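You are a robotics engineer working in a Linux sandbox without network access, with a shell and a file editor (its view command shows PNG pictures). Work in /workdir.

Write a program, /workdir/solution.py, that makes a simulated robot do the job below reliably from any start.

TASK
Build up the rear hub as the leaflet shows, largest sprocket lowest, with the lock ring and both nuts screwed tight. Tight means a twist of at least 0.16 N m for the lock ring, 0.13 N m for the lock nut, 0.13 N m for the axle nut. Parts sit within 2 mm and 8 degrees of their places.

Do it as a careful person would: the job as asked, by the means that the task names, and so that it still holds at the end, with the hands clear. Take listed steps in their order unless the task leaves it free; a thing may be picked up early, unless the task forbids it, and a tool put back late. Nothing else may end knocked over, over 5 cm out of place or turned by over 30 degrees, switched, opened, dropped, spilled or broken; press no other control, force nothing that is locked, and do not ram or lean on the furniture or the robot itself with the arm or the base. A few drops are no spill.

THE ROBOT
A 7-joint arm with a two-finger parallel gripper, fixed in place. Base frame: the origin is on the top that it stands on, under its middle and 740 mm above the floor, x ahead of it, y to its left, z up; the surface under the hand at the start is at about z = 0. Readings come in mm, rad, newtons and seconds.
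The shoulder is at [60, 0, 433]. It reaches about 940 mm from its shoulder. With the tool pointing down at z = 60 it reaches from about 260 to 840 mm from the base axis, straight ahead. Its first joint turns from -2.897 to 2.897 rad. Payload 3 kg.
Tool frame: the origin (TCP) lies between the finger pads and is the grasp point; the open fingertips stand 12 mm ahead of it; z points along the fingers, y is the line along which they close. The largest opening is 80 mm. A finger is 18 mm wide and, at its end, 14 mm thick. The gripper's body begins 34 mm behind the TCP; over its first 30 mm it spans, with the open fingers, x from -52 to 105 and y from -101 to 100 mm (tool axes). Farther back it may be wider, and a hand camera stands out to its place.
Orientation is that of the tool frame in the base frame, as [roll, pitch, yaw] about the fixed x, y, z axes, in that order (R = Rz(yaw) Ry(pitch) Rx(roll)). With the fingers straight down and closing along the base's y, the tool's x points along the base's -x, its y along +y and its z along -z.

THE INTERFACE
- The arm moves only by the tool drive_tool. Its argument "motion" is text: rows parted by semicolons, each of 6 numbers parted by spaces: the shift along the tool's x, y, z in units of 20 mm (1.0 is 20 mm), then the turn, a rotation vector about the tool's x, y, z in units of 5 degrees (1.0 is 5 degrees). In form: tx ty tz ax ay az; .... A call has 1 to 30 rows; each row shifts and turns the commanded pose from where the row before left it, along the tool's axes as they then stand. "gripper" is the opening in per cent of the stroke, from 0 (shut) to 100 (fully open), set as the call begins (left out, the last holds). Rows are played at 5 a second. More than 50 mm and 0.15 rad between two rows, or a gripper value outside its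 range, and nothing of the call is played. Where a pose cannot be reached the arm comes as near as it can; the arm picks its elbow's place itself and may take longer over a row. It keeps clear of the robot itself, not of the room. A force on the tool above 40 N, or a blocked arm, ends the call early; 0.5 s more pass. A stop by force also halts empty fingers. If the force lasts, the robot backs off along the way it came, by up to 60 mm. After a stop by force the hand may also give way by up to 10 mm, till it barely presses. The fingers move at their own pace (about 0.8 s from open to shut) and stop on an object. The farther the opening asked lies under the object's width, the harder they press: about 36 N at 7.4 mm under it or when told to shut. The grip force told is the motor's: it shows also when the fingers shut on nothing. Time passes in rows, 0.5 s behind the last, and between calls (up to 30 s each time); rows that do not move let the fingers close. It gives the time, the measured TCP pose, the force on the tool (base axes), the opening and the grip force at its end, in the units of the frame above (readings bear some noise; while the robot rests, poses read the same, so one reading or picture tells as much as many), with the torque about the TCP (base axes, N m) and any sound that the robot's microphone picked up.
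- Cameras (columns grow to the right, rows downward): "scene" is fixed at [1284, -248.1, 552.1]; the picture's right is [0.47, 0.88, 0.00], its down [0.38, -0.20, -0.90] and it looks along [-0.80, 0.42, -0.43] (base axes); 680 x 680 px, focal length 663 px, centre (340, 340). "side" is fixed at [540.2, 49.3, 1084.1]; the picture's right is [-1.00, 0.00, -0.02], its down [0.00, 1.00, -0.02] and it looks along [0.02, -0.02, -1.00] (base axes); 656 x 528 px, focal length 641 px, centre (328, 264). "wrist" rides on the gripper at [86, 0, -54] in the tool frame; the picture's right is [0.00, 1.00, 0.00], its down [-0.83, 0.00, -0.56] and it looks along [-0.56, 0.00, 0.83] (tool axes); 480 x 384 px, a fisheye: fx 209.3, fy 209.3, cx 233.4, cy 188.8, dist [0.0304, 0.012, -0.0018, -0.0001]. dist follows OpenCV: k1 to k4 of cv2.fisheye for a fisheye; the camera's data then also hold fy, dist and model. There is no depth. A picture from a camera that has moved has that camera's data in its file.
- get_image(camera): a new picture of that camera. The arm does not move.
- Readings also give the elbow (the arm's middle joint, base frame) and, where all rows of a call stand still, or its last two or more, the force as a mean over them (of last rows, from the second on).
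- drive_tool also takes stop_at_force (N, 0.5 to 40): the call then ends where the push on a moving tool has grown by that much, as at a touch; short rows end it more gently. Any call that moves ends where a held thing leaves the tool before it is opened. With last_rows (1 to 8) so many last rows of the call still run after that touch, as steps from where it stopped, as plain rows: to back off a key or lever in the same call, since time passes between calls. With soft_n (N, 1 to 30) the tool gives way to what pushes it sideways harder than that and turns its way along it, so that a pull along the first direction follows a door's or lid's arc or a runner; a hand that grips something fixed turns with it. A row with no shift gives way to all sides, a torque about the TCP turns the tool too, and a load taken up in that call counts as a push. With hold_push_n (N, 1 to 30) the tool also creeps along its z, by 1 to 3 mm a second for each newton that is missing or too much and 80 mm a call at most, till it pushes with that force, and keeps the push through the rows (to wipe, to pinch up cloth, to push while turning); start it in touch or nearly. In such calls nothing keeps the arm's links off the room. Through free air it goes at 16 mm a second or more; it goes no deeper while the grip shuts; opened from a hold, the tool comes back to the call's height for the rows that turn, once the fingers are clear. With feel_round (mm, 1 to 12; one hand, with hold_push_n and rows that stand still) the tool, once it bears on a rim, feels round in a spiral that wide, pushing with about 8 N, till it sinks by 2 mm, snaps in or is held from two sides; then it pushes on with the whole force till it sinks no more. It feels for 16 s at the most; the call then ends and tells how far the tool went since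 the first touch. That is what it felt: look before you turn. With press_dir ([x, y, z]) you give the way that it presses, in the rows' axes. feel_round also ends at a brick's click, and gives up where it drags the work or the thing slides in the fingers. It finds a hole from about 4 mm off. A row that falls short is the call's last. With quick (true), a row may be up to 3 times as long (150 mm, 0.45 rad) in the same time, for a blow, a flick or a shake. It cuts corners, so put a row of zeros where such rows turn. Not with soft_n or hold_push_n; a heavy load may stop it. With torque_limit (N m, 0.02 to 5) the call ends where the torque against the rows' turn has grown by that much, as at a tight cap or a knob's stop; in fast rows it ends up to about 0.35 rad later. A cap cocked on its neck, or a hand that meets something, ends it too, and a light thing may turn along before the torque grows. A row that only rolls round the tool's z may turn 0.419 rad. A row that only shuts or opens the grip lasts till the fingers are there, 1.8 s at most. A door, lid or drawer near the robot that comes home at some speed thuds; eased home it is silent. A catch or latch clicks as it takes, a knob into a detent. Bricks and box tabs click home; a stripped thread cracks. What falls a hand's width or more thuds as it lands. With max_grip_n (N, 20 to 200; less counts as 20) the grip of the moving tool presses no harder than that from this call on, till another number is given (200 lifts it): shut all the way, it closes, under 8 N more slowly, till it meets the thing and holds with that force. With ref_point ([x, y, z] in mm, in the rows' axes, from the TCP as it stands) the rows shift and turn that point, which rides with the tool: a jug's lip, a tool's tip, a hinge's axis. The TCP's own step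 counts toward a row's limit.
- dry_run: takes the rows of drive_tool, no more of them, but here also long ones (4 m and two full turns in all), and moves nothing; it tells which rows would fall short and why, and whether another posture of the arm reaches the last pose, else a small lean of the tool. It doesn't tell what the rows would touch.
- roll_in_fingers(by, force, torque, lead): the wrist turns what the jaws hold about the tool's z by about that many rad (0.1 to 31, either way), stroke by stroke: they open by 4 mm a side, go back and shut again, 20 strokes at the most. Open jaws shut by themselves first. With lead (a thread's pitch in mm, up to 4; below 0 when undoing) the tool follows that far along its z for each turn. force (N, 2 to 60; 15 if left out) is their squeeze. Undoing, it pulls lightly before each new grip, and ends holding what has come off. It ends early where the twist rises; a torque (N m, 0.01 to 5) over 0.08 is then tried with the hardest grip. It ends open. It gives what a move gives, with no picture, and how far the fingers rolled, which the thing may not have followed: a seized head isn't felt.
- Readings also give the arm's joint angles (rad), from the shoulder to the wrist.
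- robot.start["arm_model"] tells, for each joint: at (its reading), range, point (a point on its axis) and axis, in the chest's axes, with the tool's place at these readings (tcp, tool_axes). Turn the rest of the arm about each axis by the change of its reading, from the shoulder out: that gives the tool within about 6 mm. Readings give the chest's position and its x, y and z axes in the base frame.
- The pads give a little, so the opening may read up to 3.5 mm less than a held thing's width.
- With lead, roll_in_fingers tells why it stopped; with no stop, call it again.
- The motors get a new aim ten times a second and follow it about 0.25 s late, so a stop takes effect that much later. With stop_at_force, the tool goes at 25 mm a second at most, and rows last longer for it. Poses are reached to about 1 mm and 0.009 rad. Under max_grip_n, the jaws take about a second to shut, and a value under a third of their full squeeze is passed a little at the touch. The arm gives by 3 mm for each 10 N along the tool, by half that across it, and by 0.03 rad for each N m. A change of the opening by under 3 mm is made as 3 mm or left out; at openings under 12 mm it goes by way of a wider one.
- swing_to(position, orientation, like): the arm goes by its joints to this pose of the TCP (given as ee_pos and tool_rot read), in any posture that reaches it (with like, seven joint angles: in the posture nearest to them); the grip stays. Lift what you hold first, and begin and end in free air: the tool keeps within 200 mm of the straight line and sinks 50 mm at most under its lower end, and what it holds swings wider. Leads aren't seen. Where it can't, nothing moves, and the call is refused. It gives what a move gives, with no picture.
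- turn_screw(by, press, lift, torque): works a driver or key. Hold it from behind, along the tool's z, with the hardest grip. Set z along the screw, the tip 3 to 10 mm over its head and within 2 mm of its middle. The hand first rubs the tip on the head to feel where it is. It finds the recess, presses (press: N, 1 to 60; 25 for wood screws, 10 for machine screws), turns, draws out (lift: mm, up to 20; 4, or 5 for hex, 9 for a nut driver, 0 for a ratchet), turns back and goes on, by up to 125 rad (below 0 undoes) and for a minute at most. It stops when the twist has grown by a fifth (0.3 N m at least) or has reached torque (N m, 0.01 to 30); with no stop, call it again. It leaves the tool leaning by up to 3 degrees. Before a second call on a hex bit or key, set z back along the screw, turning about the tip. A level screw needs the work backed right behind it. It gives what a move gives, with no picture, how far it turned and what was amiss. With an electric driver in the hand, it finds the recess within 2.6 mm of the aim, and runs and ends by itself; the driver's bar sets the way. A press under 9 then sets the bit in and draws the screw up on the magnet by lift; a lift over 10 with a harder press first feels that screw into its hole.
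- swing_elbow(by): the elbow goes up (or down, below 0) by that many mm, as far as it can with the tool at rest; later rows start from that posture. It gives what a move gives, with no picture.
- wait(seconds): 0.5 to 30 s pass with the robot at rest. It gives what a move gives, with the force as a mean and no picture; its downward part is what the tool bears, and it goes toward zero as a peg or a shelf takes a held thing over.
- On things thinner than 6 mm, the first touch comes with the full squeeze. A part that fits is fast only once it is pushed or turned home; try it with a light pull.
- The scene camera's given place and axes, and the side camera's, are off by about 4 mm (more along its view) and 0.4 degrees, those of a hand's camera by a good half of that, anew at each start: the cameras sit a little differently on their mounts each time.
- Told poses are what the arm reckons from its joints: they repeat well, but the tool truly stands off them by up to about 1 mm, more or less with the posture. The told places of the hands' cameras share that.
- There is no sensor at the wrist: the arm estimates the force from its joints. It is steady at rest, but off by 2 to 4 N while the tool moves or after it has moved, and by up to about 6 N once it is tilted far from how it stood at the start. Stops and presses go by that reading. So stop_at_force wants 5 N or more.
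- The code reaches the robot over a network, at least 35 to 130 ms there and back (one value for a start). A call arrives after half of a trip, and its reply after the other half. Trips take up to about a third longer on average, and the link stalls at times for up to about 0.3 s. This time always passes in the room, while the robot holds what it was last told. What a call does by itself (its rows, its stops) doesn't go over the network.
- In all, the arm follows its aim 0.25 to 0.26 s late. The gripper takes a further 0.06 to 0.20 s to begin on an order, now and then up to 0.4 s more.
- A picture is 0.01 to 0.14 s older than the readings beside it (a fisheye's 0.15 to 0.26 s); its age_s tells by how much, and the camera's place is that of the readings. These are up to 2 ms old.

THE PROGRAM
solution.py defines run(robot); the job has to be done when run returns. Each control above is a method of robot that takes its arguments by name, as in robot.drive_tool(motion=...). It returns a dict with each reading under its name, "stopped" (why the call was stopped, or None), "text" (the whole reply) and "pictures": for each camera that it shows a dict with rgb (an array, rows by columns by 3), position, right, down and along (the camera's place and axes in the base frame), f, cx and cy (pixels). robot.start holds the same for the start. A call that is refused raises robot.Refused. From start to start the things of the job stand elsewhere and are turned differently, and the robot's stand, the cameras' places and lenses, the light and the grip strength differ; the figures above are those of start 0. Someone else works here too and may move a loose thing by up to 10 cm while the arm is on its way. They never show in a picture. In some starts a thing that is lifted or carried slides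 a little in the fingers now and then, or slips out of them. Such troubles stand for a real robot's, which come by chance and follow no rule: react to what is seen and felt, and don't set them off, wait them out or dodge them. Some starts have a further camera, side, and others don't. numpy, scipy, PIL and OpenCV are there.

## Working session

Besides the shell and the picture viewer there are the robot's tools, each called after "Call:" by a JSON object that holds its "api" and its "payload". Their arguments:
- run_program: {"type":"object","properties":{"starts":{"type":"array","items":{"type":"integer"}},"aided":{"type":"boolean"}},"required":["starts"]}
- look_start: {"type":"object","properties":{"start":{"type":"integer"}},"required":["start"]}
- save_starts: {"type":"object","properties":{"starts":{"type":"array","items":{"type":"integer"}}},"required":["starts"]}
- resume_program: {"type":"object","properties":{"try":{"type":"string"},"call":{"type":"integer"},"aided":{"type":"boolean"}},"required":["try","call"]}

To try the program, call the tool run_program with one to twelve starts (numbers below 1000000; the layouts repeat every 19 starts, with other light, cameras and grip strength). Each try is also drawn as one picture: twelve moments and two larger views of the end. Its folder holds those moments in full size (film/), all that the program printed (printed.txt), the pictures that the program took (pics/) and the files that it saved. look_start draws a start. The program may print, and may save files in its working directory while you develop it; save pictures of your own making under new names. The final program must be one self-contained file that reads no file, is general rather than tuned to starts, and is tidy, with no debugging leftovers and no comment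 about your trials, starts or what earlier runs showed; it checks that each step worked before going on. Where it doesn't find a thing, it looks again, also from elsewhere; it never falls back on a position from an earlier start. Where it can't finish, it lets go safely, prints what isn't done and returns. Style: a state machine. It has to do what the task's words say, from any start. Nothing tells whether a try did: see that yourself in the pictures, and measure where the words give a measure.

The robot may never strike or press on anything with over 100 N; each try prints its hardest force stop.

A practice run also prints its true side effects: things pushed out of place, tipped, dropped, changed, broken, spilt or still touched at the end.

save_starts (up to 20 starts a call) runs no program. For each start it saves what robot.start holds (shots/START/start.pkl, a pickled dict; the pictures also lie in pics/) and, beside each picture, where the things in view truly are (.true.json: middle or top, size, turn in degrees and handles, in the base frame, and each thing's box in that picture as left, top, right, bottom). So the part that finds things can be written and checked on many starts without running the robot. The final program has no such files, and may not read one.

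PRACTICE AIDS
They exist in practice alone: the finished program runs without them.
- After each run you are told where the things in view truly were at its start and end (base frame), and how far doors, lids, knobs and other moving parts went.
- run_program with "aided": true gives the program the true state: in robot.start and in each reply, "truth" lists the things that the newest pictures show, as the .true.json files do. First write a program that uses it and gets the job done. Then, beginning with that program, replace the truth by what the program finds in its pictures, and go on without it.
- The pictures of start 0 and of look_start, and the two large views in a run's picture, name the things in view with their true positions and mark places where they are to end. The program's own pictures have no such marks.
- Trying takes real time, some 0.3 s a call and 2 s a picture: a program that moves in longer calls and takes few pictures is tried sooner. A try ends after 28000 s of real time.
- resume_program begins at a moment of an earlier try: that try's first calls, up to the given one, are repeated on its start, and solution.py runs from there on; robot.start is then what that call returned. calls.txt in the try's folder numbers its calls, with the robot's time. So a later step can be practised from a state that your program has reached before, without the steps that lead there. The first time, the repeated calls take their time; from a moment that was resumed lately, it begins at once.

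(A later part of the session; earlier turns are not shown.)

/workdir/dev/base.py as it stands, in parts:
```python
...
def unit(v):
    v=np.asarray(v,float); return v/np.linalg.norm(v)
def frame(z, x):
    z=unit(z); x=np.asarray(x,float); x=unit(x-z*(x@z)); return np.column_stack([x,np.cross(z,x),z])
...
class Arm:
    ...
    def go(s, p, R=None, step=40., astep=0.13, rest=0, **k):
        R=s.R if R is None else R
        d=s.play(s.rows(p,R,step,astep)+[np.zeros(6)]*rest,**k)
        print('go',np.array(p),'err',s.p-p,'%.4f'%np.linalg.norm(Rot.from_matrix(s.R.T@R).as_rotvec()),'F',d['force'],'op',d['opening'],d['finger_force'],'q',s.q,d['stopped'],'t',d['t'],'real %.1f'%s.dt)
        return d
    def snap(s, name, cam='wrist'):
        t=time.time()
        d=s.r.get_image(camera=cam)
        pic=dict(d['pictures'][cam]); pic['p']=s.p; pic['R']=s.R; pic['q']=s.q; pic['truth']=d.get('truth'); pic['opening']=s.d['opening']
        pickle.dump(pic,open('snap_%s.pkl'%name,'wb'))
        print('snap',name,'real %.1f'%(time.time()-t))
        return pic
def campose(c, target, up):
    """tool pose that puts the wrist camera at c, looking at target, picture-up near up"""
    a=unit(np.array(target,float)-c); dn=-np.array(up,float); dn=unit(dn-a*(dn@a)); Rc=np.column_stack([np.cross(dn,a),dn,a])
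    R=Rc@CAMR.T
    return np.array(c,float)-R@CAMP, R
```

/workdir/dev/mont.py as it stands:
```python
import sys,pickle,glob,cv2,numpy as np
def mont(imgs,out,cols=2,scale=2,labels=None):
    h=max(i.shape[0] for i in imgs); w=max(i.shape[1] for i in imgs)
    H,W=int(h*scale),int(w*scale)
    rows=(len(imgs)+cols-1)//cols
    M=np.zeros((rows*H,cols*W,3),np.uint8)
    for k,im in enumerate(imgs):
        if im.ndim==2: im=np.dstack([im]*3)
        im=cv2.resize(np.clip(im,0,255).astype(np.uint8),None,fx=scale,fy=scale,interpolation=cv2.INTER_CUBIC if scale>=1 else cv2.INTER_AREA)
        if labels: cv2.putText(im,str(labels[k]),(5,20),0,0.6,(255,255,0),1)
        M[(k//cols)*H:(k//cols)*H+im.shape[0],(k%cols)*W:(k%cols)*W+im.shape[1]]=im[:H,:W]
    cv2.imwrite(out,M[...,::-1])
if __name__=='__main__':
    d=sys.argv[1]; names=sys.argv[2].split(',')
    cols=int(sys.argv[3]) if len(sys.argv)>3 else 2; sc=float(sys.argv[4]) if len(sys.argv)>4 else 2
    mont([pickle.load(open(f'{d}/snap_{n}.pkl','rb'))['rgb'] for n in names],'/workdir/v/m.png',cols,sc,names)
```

```bash
cd /workdir; ls runs/004_start14/film; python3 dev/mont.py runs/004_start14 top1,top2,v200,s2,s3,p14 3 1.33
```

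```text
00_0s.png
01_6s.png
02_6s.png
03_12s.png
04_18s.png
05_23s.png
06_23s.png
07_29s.png
08_36s.png
09_42s.png
10_42s.png
11_44s.pngTraceback (most recent call last):
  File "/workdir/dev/mont.py", line 16, in <module>
    mont([pickle.load(open(f'{d}/snap_{n}.pkl','rb'))['rgb'] for n in names],'/workdir/v/m.png',cols,sc,names)
    ~~~~^^^^^^^^^^^^^^^^^^^^^^^^^^^^^^^^^^^^^^^^^^^^^^^^^^^^^^^^^^^^^^^^^^^^^^^^^^^^^^^^^^^^^^^^^^^^^^^^^^^^^^
  File "/workdir/dev/mont.py", line 11, in mont
    M[(k//cols)*H:(k//cols)*H+im.shape[0],(k%cols)*W:(k%cols)*W+im.shape[1]]=im[:H,:W]
    ~^^^^^^^^^^^^^^^^^^^^^^^^^^^^^^^^^^^^^^^^^^^^^^^^^^^^^^^^^^^^^^^^^^^^^^^
ValueError: could not broadcast input array from shape (510,638,3) into shape (511,638,3)
```

View /workdir/v/m.png

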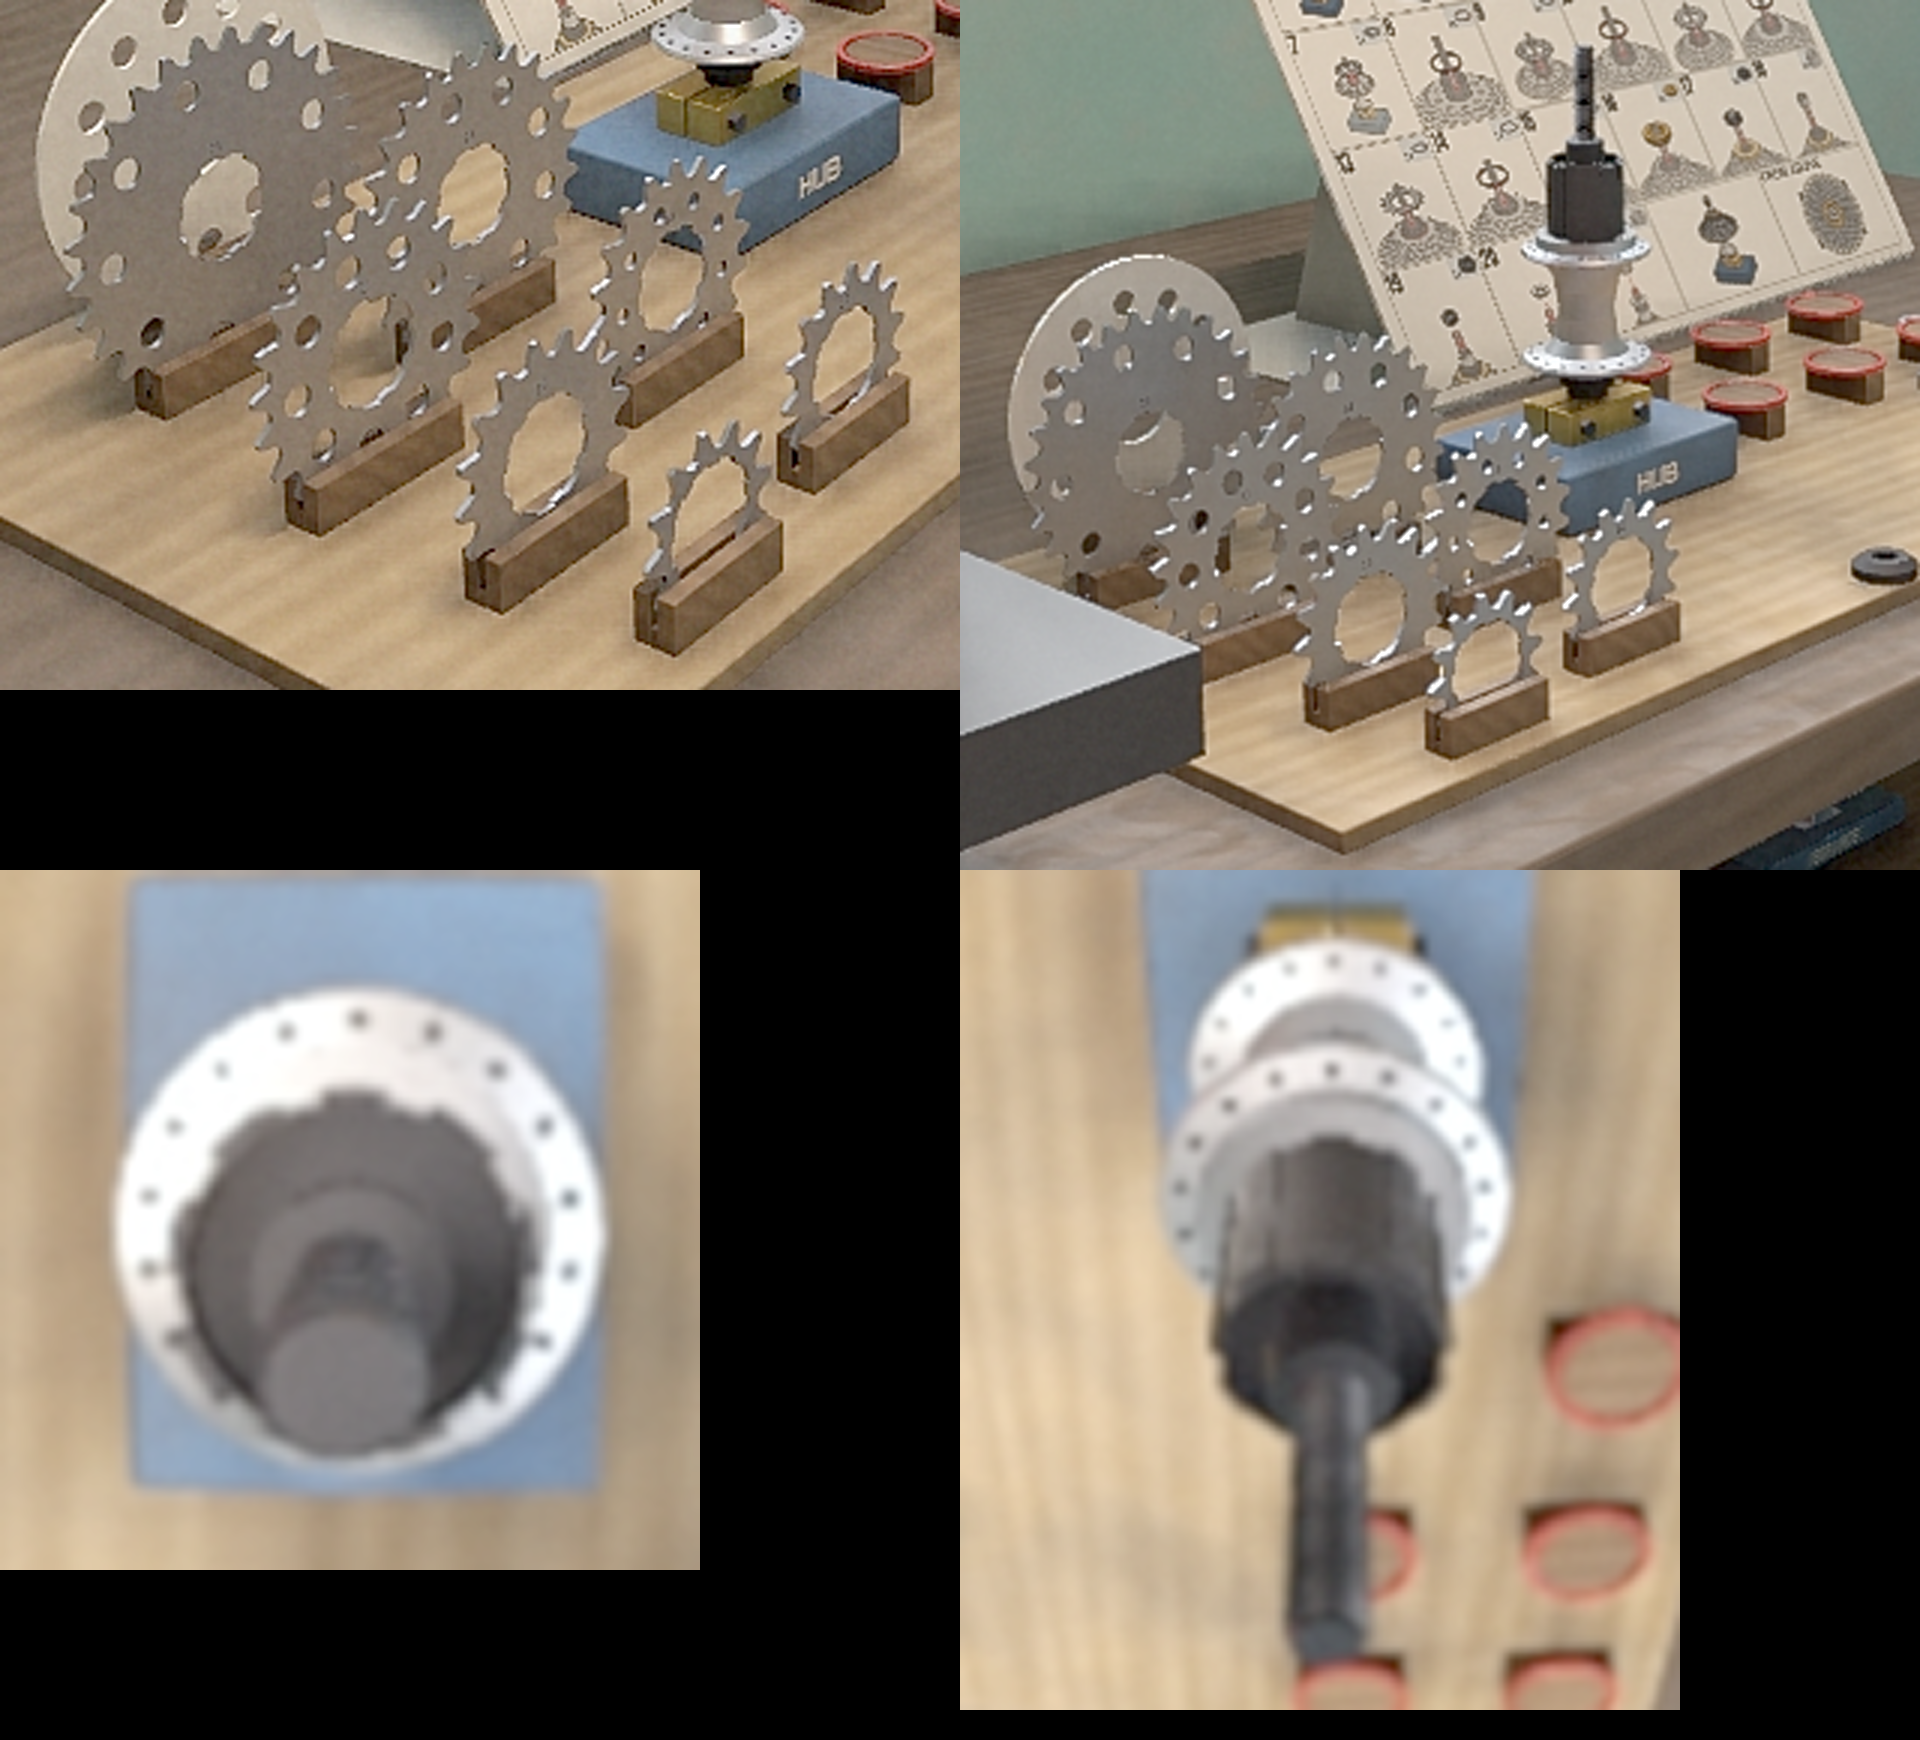

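View /workdir/runs/004_start14/film.png

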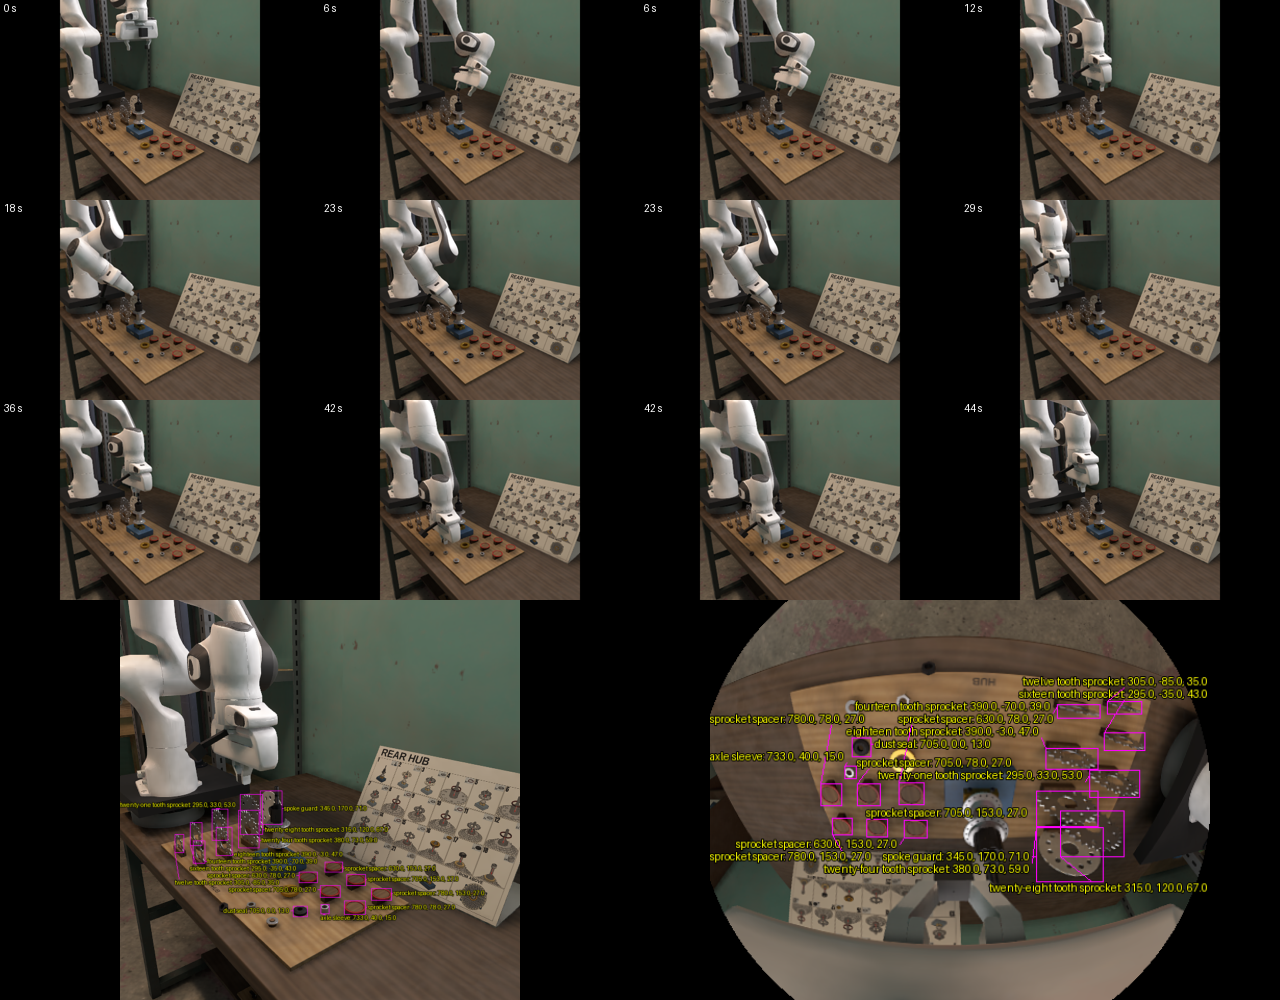

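```bash
cd /workdir; sed -i 's/H,W=int(h\*scale),int(w\*scale)/H,W=int(round(h*scale)),int(round(w*scale))/' dev/mont.py
cat > dev/cam.py <<'EOF'
import numpy as np, cv2, pickle
def proj(pic,P):
    P=np.asarray(P,float); Rc=np.column_stack([pic['right'],pic['down'],pic['along']])
    X=(P-pic['position'])@Rc
    if 'dist' in pic and pic.get('model')=='fisheye':
        r=np.hypot(X[...,0],X[...,1])+1e-9; th=np.arctan2(r,X[...,2]); k=pic['dist']; t2=th*th
        td=th*(1+t2*(k[0]+t2*(k[1]+t2*(k[2]+t2*k[3]))))
        return np.stack([pic['cx']+pic['f']*td*X[...,0]/r,pic['cy']+pic['fy']*td*X[...,1]/r],-1)
    return np.stack([pic['cx']+pic['f']*X[...,0]/X[...,2],pic['cy']+pic['f']*X[...,1]/X[...,2]],-1)
def plane(pic,o,ex,ey,w,h,res):
    """picture of the plane through o; ex to the right, ey up; w x h mm, res px/mm"""
    u=(np.arange(int(w*res))+.5)/res-w/2; v=h/2-(np.arange(int(h*res))+.5)/res
    P=np.array(o,float)+u[None,:,None]*np.array(ex,float)+v[:,None,None]*np.array(ey,float)
    uv=proj(pic,P).astype(np.float32)
    return cv2.remap(pic['rgb'],uv[...,0],uv[...,1],cv2.INTER_CUBIC)
def grid(im,w,h,res,st=10,o=(0,0)):
    im=im.copy()
    for y in np.arange(np.ceil((o[1]-h/2)/st)*st,o[1]+h/2,st):
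        r=int((h/2-(y-o[1]))*res); im[r:r+1,::4]=(0,255,255); cv2.putText(im,'%g'%y,(0,r),0,.4,(255,255,0))
    for x in np.arange(np.ceil((o[0]-w/2)/st)*st,o[0]+w/2,st):
        c=int((x-o[0]+w/2)*res); im[::4,c:c+1]=(0,255,255); cv2.putText(im,'%g'%x,(c,10),0,.4,(255,255,0))
    return im
def gam(x,g=.6): return (255*(x/255.)**g).astype(np.uint8)
def L(run,n): return pickle.load(open(f'/workdir/runs/{run}/snap_{n}.pkl','rb'))
EOF
python3 -c "
import sys; sys.path.insert(0,'dev')
from mont import *; from cam import *
r='004_start14'
o=[]
for n in ('s2','s3'):
    o.append(grid(gam(plane(L(r,n),[500,75,150],[1,0,0],[0,0,1],70,100,7)),70,100,7,10,(0,150)))
p=pickle.load(open('shots/18/start.pkl','rb'))['pictures']['scene']
o.append(grid(gam(plane(p,[500,75,150],p['right'],[0,0,1],70,100,7)),70,100,7,10,(0,150)))
o.append(grid(gam(plane(L(r,'top1'),[500,75,145],[1,0,0],[0,1,0],60,60,8)),60,60,8))
o.append(grid(gam(plane(L(r,'top2'),[500,75,145],[1,0,0],[0,1,0],60,60,8)),60,60,8))
o.append(grid(gam(plane(L(r,'p14'),[390,-70,39],[1,0,0],[0,0,1],70,70,7)),70,70,7))
mont(o,'v/m.png',3,1)
"
```

```text
(no output)
```

View /workdir/v/m.png

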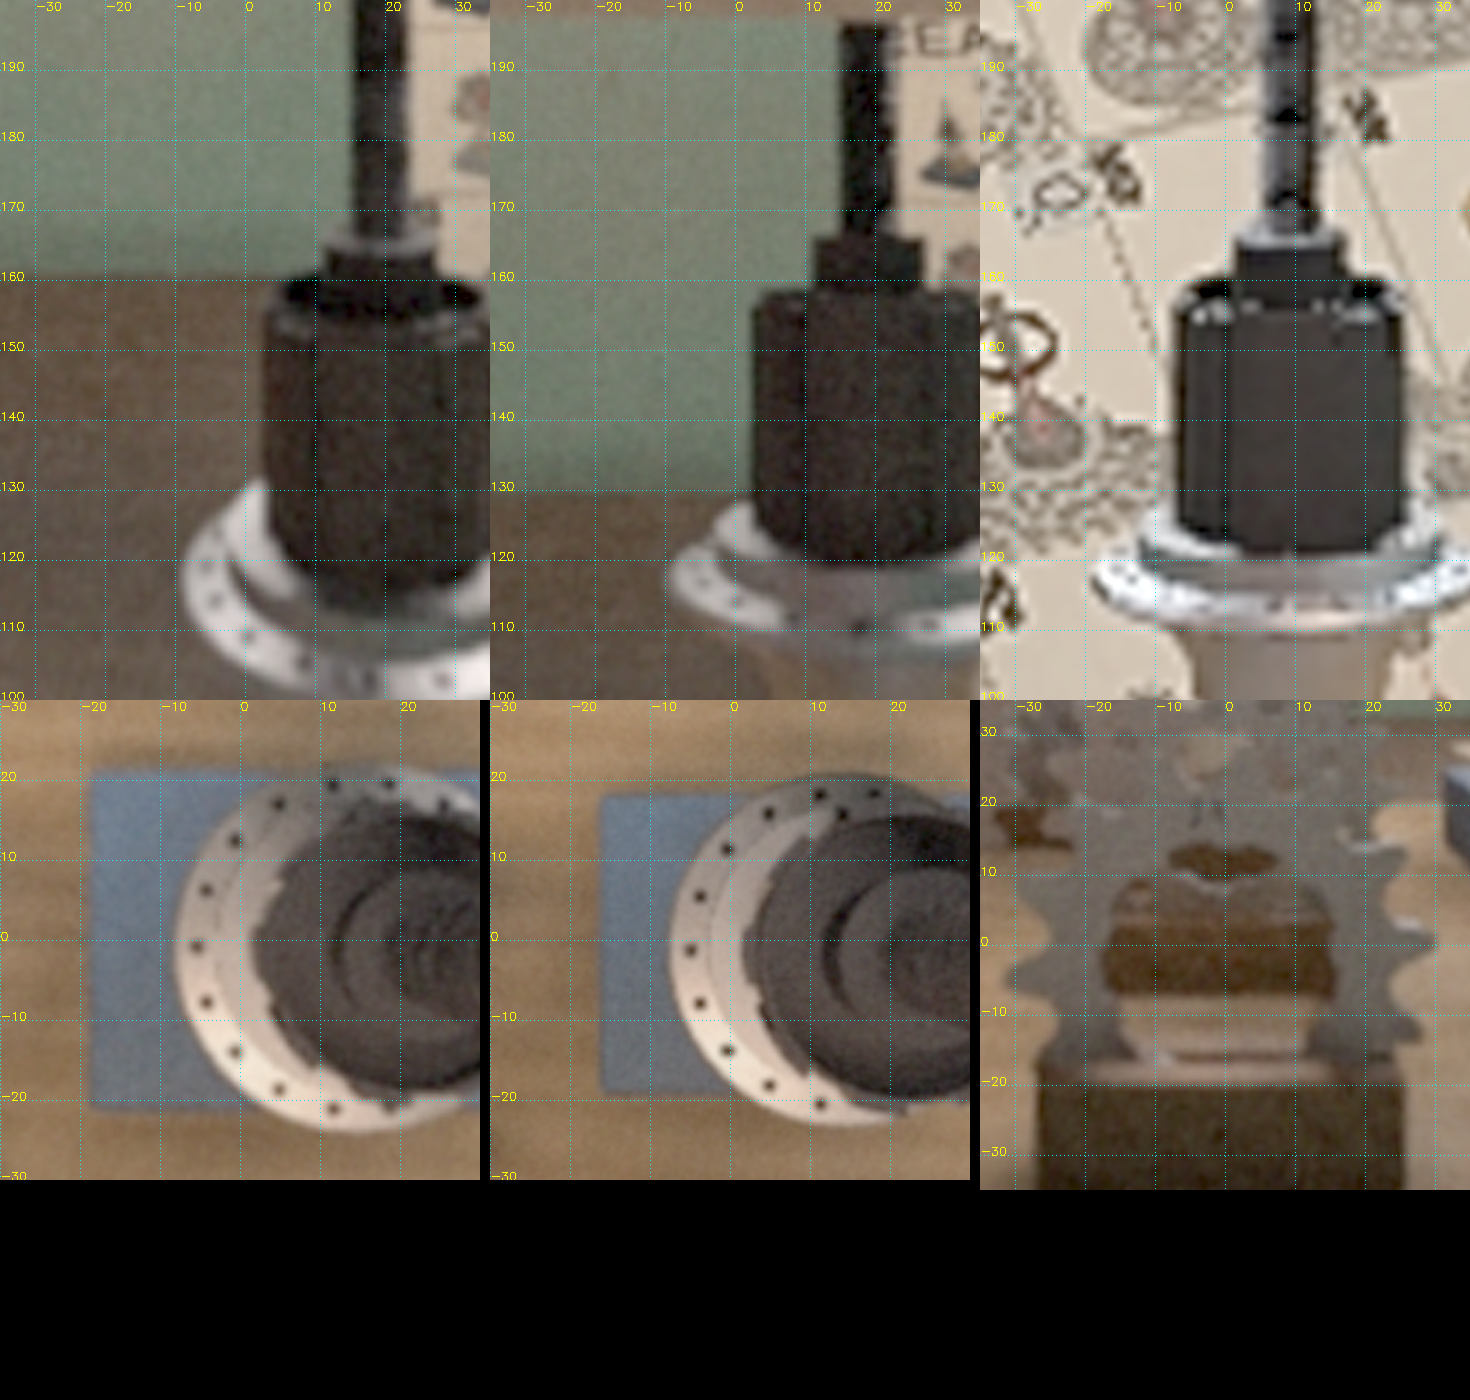

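```bash
cd /workdir; cat > dev/kin.py <<'EOF'
import numpy as np
DH=[(0,0,0),(0,0,-1),(0,316,1),(82.5,0,1),(-82.5,384,-1),(0,0,1),(88,0,1)]
SG=np.array([1,1,1,-1,1,-1,1.]); OFF=np.array([0,0,0,0,0,np.pi,np.pi/4])
def fk(q,base=np.array([60,0,433.])):
    q=np.atleast_2d(q)*SG+OFF; n=len(q)
    T=np.tile(np.eye(4),(n,1,1)); T[:,:3,3]=base; out=[]
    for i,(a,d,al) in enumerate(DH):
        c,s=np.cos(q[:,i]),np.sin(q[:,i]); ca,sa=float(al==0),float(al)
        A=np.zeros((n,4,4)); A[:,0,0]=c;A[:,0,1]=-s;A[:,0,3]=a
        A[:,1,0]=s*ca;A[:,1,1]=c*ca;A[:,1,2]=-sa;A[:,1,3]=-d*sa
        A[:,2,0]=s*sa;A[:,2,1]=c*sa;A[:,2,2]=ca;A[:,2,3]=d*ca;A[:,3,3]=1
        T=T@A; out.append(T)
    a=3*np.pi/4
    E=np.array([[np.cos(a),-np.sin(a),0,0],[np.sin(a),np.cos(a),0,0],[0,0,1,207],[0,0,0,1]])
    out.append(T@E)
    return np.stack(out,1)
EOF
python3 -c "
import sys,glob,pickle; sys.path.insert(0,'dev')
from kin import *; from base import *
for f in sorted(glob.glob('runs/*/snap*.pkl'))[::3]:
    p=pickle.load(open(f,'rb')); T=fk(p['q'])[0,-1]
    print(T[:3,3]-p['p'], Rot.from_matrix(T[:3,:3].T@p['R']).as_rotvec()*1000, p['R'].T@(p['position']-p['p']), (p['R'].T@p['along'])*100)
"
cat > dev/e3.py <<'EOF'
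def run(robot):
    a=Arm(robot)
    D=frame([0,0,-1],[-1,0,0])
    E=frame([0,0,-1],[0,-1,0])
    a.go([520,0,380],D)
    sc=robot.start['pictures']['scene']; c=sc['position']; print(c,sc['along'])
    P=c+sc['along']*430+np.array([0,0,-20.]); P=np.array([800,-300,370.])
    v=unit(P-c); z=unit(np.array([0,0,-1.])-v*(v@[0,0,-1.]))
    a.go(P,frame(z,v),rest=1); a.snap('hx','scene')
    a.go(P,frame(z,v),gripper=0,rest=4); a.snap('hx0','scene'); a.snap('w0')
    a.go(P,frame(z,np.cross(z,v)*np.sign(np.cross(z,v)@[0,-1,0])),gripper=100,rest=2); a.snap('hy','scene')
    a.go([520,0,380],E)
    for i,(c,t) in enumerate([([520,75,290],[520,80,0]),([520,75,245],[520,80,0])]):
        p,R=campose(c,t,[0,-1,0]); a.go(p,R,rest=1); a.snap('top%d'%i)
    a.go([520,75,330],E)
    a.go([520,75,260],E,gripper=0,rest=4); a.snap('shut')
    a.go([520,75,222],E)
    a.go([520,75,205],E,step=1.5,stop_at_force=5); a.snap('touch')
    a.go([520,75,230],E)
    a.go([520,75,230],E,gripper=100,rest=4)
    a.go([520,75,180],E); a.snap('in')
    a.go([520,75,160],E,step=1.5,stop_at_force=5); a.snap('touch2')
    a.go([520,75,260],E)
    a.go([640,-30,260],E,gripper=0)
    a.go([640,-30,30],E)
    a.go([640,-30,10],E,step=1.5,stop_at_force=5);
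    a.go([640,-30,260],E)
EOF
cat dev/base.py dev/e3.py > solution.py
```

```text
[0.32 0.01 0.22] [0.26 0.05 0.2 ] [ 85.39  -0.78 -54.17] [-56.35   0.01  82.61]
[0.23 0.4  0.43] [1.3  0.82 0.52] [ 85.71  -0.72 -53.75] [-56.26   0.03  82.66]
[ 0.3  -0.24  0.53] [ 1.09  1.83 -0.03] [-407.57 -322.84 -715.23] [40.86 42.   81.04]
[0.79 0.13 0.59] [-2.83  0.52  0.93] [ 86.12  -0.76 -54.66] [-56.38  -0.28  82.58]
[-0.04  0.15  0.24] [ 0.08  0.63 -0.72] [ 86.6   -0.97 -54.2 ] [-56.33  -0.1   82.62]
[-0.19 -0.19 -0.19] [ 0.62 -0.36  0.32] [ 85.35   0.67 -54.04] [-56.3    0.08  82.65]
[ 0.07  0.01 -0.27] [ 1.43 -0.47  1.53] [ 85.2    0.47 -54.07] [-56.32   0.14  82.64]
[ 0.16 -0.51  0.38] [-0.09 -0.13 -1.9 ] [ 85.1    0.67 -54.4 ] [-56.32   0.08  82.63]
[ 0.23 -0.58 -0.19] [ 1.11  0.15 -1.41] [ 85.16   0.78 -54.55] [-56.37   0.07  82.59]
[ 0.41  0.59 -0.16] [-0.22 -0.48  2.69] [ 85.27   0.66 -54.25] [-56.28   0.09  82.66]
```

Call:
{"api": "run_program", "payload": {"starts": [15], "aided": true}}

```text
start 15: the program ran to its end; ended at 36 s after 30 calls; force stops 0; side effects: none; picture: runs/005_start15/film.png
truly, at the start (base frame, mm): spoke guard middle [345.0, 170.0, 71.0], turned 0.0 degrees; twenty-eight tooth sprocket middle [315.0, 120.0, 67.0], turned 0.0 degrees; sprocket spacer middle [630.0, 153.0, 27.0], turned 0.0 degrees; twenty-four tooth sprocket middle [380.0, 73.0, 59.0], turned 0.0 degrees; sprocket spacer middle [705.0, 153.0, 27.0], turned 0.0 degrees; twenty-one tooth sprocket middle [295.0, 33.0, 53.0], turned 0.0 degrees; sprocket spacer middle [780.0, 153.0, 27.0], turned 0.0 degrees; eighteen tooth sprocket middle [390.0, -3.0, 47.0], turned 0.0 degrees; sprocket spacer middle [630.0, 78.0, 27.0], turned 0.0 degrees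; sixteen tooth sprocket middle [295.0, -35.0, 43.0], turned 0.0 degrees; sprocket spacer middle [705.0, 78.0, 27.0], turned 0.0 degrees; fourteen tooth sprocket middle [390.0, -70.0, 39.0], turned 0.0 degrees; sprocket spacer middle [780.0, 78.0, 27.0], turned 0.0 degrees; twelve tooth sprocket middle [305.0, -85.0, 35.0], turned 0.0 degrees; dust seal middle [863.0, 189.0, 4.0], turned 3.0 degrees; axle sleeve middle [697.0, 48.0, 15.0], turned -121.0 degrees
truly, at the end (base frame, mm): spoke guard middle [345.0, 170.0, 71.0], turned 0.0 degrees; twenty-eight tooth sprocket middle [315.0, 120.0, 67.0], turned 0.0 degrees; sprocket spacer middle [630.0, 153.0, 27.0], turned 0.0 degrees; twenty-four tooth sprocket middle [380.0, 73.0, 59.0], turned 0.0 degrees; sprocket spacer middle [705.0, 153.0, 27.0], turned 0.0 degrees; twenty-one tooth sprocket middle [295.0, 33.0, 53.0], turned 0.0 degrees; sprocket spacer middle [780.0, 153.0, 27.0], turned 0.0 degrees; eighteen tooth sprocket middle [390.0, -3.0, 47.0], turned 0.0 degrees; sprocket spacer middle [630.0, 78.0, 27.0], turned 0.0 degrees; sixteen tooth sprocket middle [295.0, -35.0, 43.0], turned 0.0 degrees; sprocket spacer middle [705.0, 78.0, 27.0], turned 0.0 degrees; fourteen tooth sprocket middle [390.0, -70.0, 39.0], turned 0.0 degrees; sprocket spacer middle [780.0, 78.0, 27.0], turned 0.0 degrees; twelve tooth sprocket middle [305.0, -85.0, 35.0], turned 0.0 degrees; dust seal middle [863.0, 189.0, 4.0], turned 3.0 degrees; axle sleeve middle [697.0, 48.0, 15.0], turned -121.0 degrees
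81] 0.0020 F [-0.5, 0.8, 0.1] op 79.9 0.1 q [-0.08  0.5   0.47  2.24 -0.97  0.98 -0.43] None t 15.8 real 0.5
snap top1 real 1.8
go [520  75 330] err [-0.1 -1.2 -0.2] 0.0051 F [0.6, 0.1, 0.6] op 79.9 0.1 q [-0.43 -0.12  0.59  2.47  0.1   0.77 -1.48] None t 17.6 real 0.8
go [520  75 260] err [-0.3  0.9 -0.6] 0.0070 F [0.2, -0.3, -0.6] op 0.0 19.2 q [-0.43  0.07  0.59  2.51 -0.06  0.58 -1.36] None t 19.4 real 0.9
snap shut real 1.3
go [520  75 222] err [ 0.9 -0.2  1. ] 0.0057 F [-1.2, -0.7, 0.6] op 0.0 19.4 q [-0.41  0.18  0.55  2.51 -0.21  0.49 -1.26] None t 20.2 real 0.5
go [520  75 205] err [ 0.8 -0.3 17.7] 0.0072 F [-1.1, -0.4, 1.2] op 0.0 19.4 q [-0.41  0.18  0.55  2.51 -0.21  0.48 -1.26] stopped in row 2: the force on the tool changed by as much as was asked; the commanded pose now lies on the row's line, as far along as the tool got t 21.2 real 1.4
snap touch real 1.9
go [520  75 230] err [-0.1 -0.3 -0.6] 0.0108 F [-0.9, 0.4, -0.9] op 0.0 19.4 q [-0.42  0.15  0.56  2.52 -0.17  0.49 -1.28] None t 22.0 real 0.8
go [520  75 230] err [-0.2  0.  -0.1] 0.0090 F [-0.2, -0.2, 0.4] op 79.8 0.1 q [-0.42  0.16  0.56  2.51 -0.17  0.51 -1.3 ] None t 23.6 real 0.7
go [520  75 180] err [0.6 0.7 0.4] 0.0060 F [-0.5, 0.2, 0.0] op 79.8 0.0 q [-0.34  0.3   0.45  2.49 -0.36  0.4  -1.14] None t 24.5 real 0.5
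snap in real 1.1
go [520  75 160] err [ 0.6  0.4 16.3] 0.0060 F [-1.4, -0.4, -0.6] op 79.8 0.1 q [-0.34  0.32  0.44  2.49 -0.37  0.39 -1.13] stopped in row 5: the force on the tool changed by as much as was asked; the commanded pose now lies on the row's line, as far along as the tool got t 26.3 real 1.8
snap touch2 real 1.8
go [520  75 260] err [-0.6 -0.7 -0.3] 0.0057 F [0.3, 0.0, 0.4] op 79.8 0.1 q [-0.44  0.07  0.59  2.52 -0.06  0.57 -1.37] None t 27.5 real 1.1
go [640 -30 260] err [ 0.3  0.2 -0.5] 0.0056 F [0.3, 0.3, 0.3] op 0.0 20.6 q [-0.49  0.37  0.45  2.1  -0.23  0.73 -1.47] None t 29.4 real 1.1
go [640 -30  30] err [ 0.4 -0.7  0.3] 0.0047 F [0.0, -0.4, -0.1] op 0.0 20.6 q [-0.3   0.89  0.2   1.94 -0.47  0.36 -1.29] None t 31.2 real 1.1
go [640 -30  10] err [ 0.9  0.1 10.2] 0.0057 F [-0.9, -0.1, 1.8] op 0.0 20.3 q [-0.29  0.91  0.2   1.92 -0.48  0.35 -1.29] stopped in row 10: the force on the tool changed by as much as was asked; the commanded pose now lies on the row's line, as far along as the tool got t 33.8 real 2.8
go [640 -30 260] err [ 0.  -0.3 -0.1] 0.0056 F [0.5, 1.3, -0.8] op 0.0 20.6 q [-0.49  0.37  0.45  2.09 -0.24  0.73 -1.47] None t 35.7 real 2.4
```

```bash
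cd /workdir; python3 -c "
import sys; sys.path.insert(0,'dev')
from mont import *; from cam import *
r='005_start15'
o=[]
p=L(r,'hx'); o.append(grid(plane(p,p['p']-80*p['R'][:,2],p['R'][:,1],-p['R'][:,2],240,220,2.5),240,220,2.5,20,(0,80)))
p=L(r,'hy'); o.append(grid(plane(p,p['p']-80*p['R'][:,2]+20*p['R'][:,0],p['R'][:,0],-p['R'][:,2],240,220,2.5),240,220,2.5,20,(20,80)))
p=L(r,'hx0'); o.append(grid(plane(p,p['p']-20*p['R'][:,2],p['R'][:,1],-p['R'][:,2],96,88,6),96,88,6,10,(0,20)))
o.append(grid(gam(plane(L(r,'top0'),[520,75,155],[1,0,0],[0,1,0],56,56,10)),56,56,10))
o.append(grid(gam(plane(L(r,'top1'),[520,75,155],[1,0,0],[0,1,0],56,56,10)),56,56,10))
p=pickle.load(open('shots/18/start.pkl','rb'))['pictures']['scene']
o.append(grid(gam(plane(p,[520,75,165],p['right'],[0,0,1],70,110,5)),70,110,5,10,(0,165)))
mont(o,'v/m.png',3,1)
"
```

```text
(no output)
```

View /workdir/v/m.png

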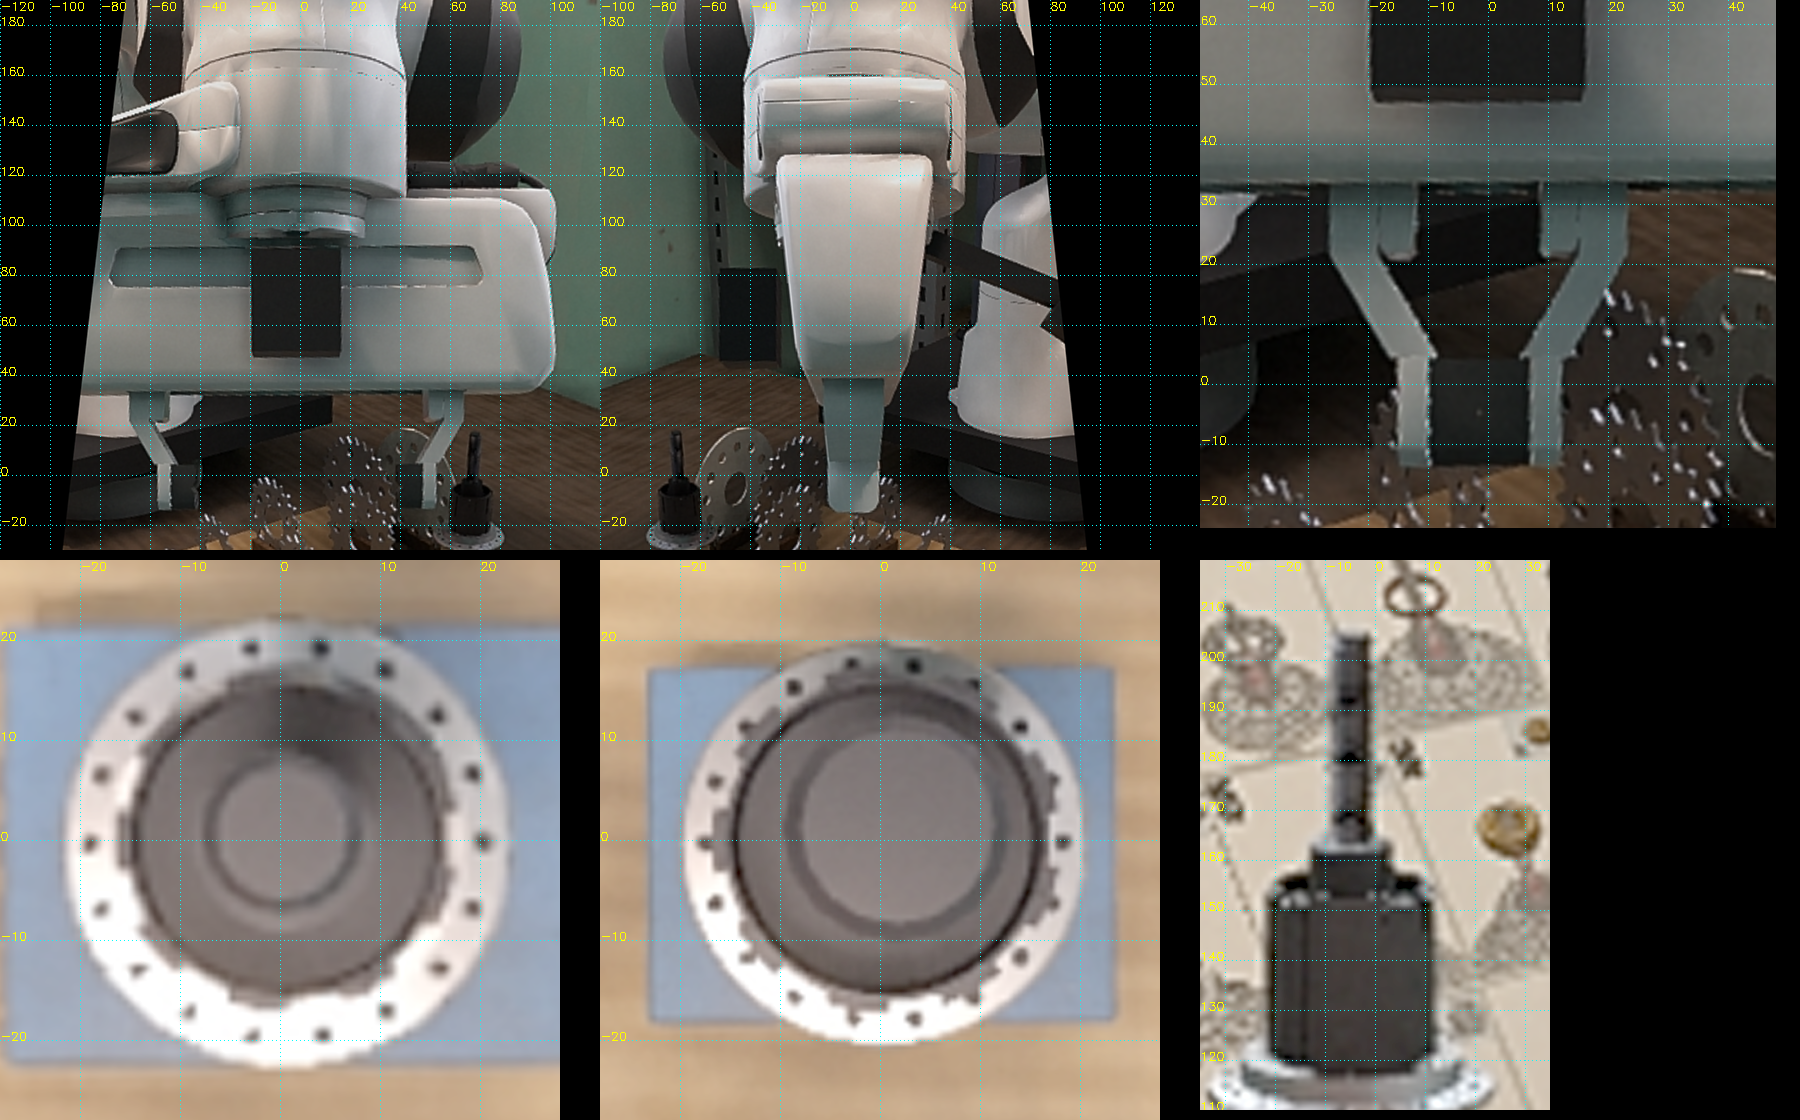

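```bash
cd /workdir; cat >> dev/cam.py <<'EOF'
import json,os
def board_true(i):
    t=json.load(open(f'/workdir/shots/{i}/pics/000_side.true.json'))['things']+json.load(open(f'/workdir/shots/{i}/pics/000_scene.true.json'))['things']
    return board_from_truth(t)
REF={'spoke guard':(-175,95),'twenty-eight tooth sprocket':(-205,45),'twenty-four tooth sprocket':(-140,-2),'twenty-one tooth sprocket':(-225,-42),'eighteen tooth sprocket':(-130,-78),'sixteen tooth sprocket':(-225,-110),'fourteen tooth sprocket':(-130,-145),'twelve tooth sprocket':(-215,-160)}
def board_from_truth(t):
    s=[x for x in t if x['name'] in REF and x['tilt']==90]
    a=np.radians(s[0]['yaw']); R=np.array([[np.cos(a),-np.sin(a),0],[np.sin(a),np.cos(a),0],[0,0,1]])
    o=np.mean([np.array(x['centre'][:2])-R[:2,:2]@REF[x['name']] for x in s],0)
    return np.r_[o,0],R
def start(i): return pickle.load(open(f'/workdir/shots/{i}/start.pkl','rb'))
IDS=sorted(int(x) for x in os.listdir('/workdir/shots'))
EOF
python3 -c "
import sys; sys.path.insert(0,'dev')
from mont import *; from cam import *
S=[];S2=[]
for i in IDS:
    o,R=board_true(i); p=start(i)['pictures']['side']
    if i<19: print(i,o.round(1),np.degrees(np.arctan2(R[1,0],R[0,0])).round(), (R.T@(np.array([60,0,0])-o)).round())
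    S.append(plane(p,o+R@[20,-20,9],R[:,0],R[:,1],700,400,2.5).astype(float))
    S2.append(plane(p,o+R@[0,100,0],R[:,0],R[:,1],1400,800,1).astype(float))
f=lambda S: np.nanmedian(np.where(np.array(S).sum(-1,keepdims=True)>0,np.array(S,np.float32),np.nan),0)
cv2.imwrite('v/m.png',grid(f(S).astype(np.uint8),700,400,2.5,20,(20,-20))[...,::-1])
cv2.imwrite('v/m1.png',grid(np.nan_to_num(f(S2)).astype(np.uint8),1400,800,1,50,(0,100))[...,::-1])
"
```

```text
bash:  1453 Killed                     python3 -c "
import sys; sys.path.insert(0,'dev')
from mont import *; from cam import *
S=[];S2=[]
for i in IDS:
    o,R=board_true(i); p=start(i)['pictures']['side']
    if i<19: print(i,o.round(1),np.degrees(np.arctan2(R[1,0],R[0,0])).round(), (R.T@(np.array([60,0,0])-o)).round())
    S.append(plane(p,o+R@[20,-20,9],R[:,0],R[:,1],700,400,2.5).astype(float))
    S2.append(plane(p,o+R@[0,100,0],R[:,0],R[:,1],1400,800,1).astype(float))
f=lambda S: np.nanmedian(np.where(np.array(S).sum(-1,keepdims=True)>0,np.array(S,np.float32),np.nan),0)
cv2.imwrite('v/m.png',grid(f(S).astype(np.uint8),700,400,2.5,20,(20,-20))[...,::-1])
cv2.imwrite('v/m1.png',grid(np.nan_to_num(f(S2)).astype(np.uint8),1400,800,1,50,(0,100))[...,::-1])
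"
```

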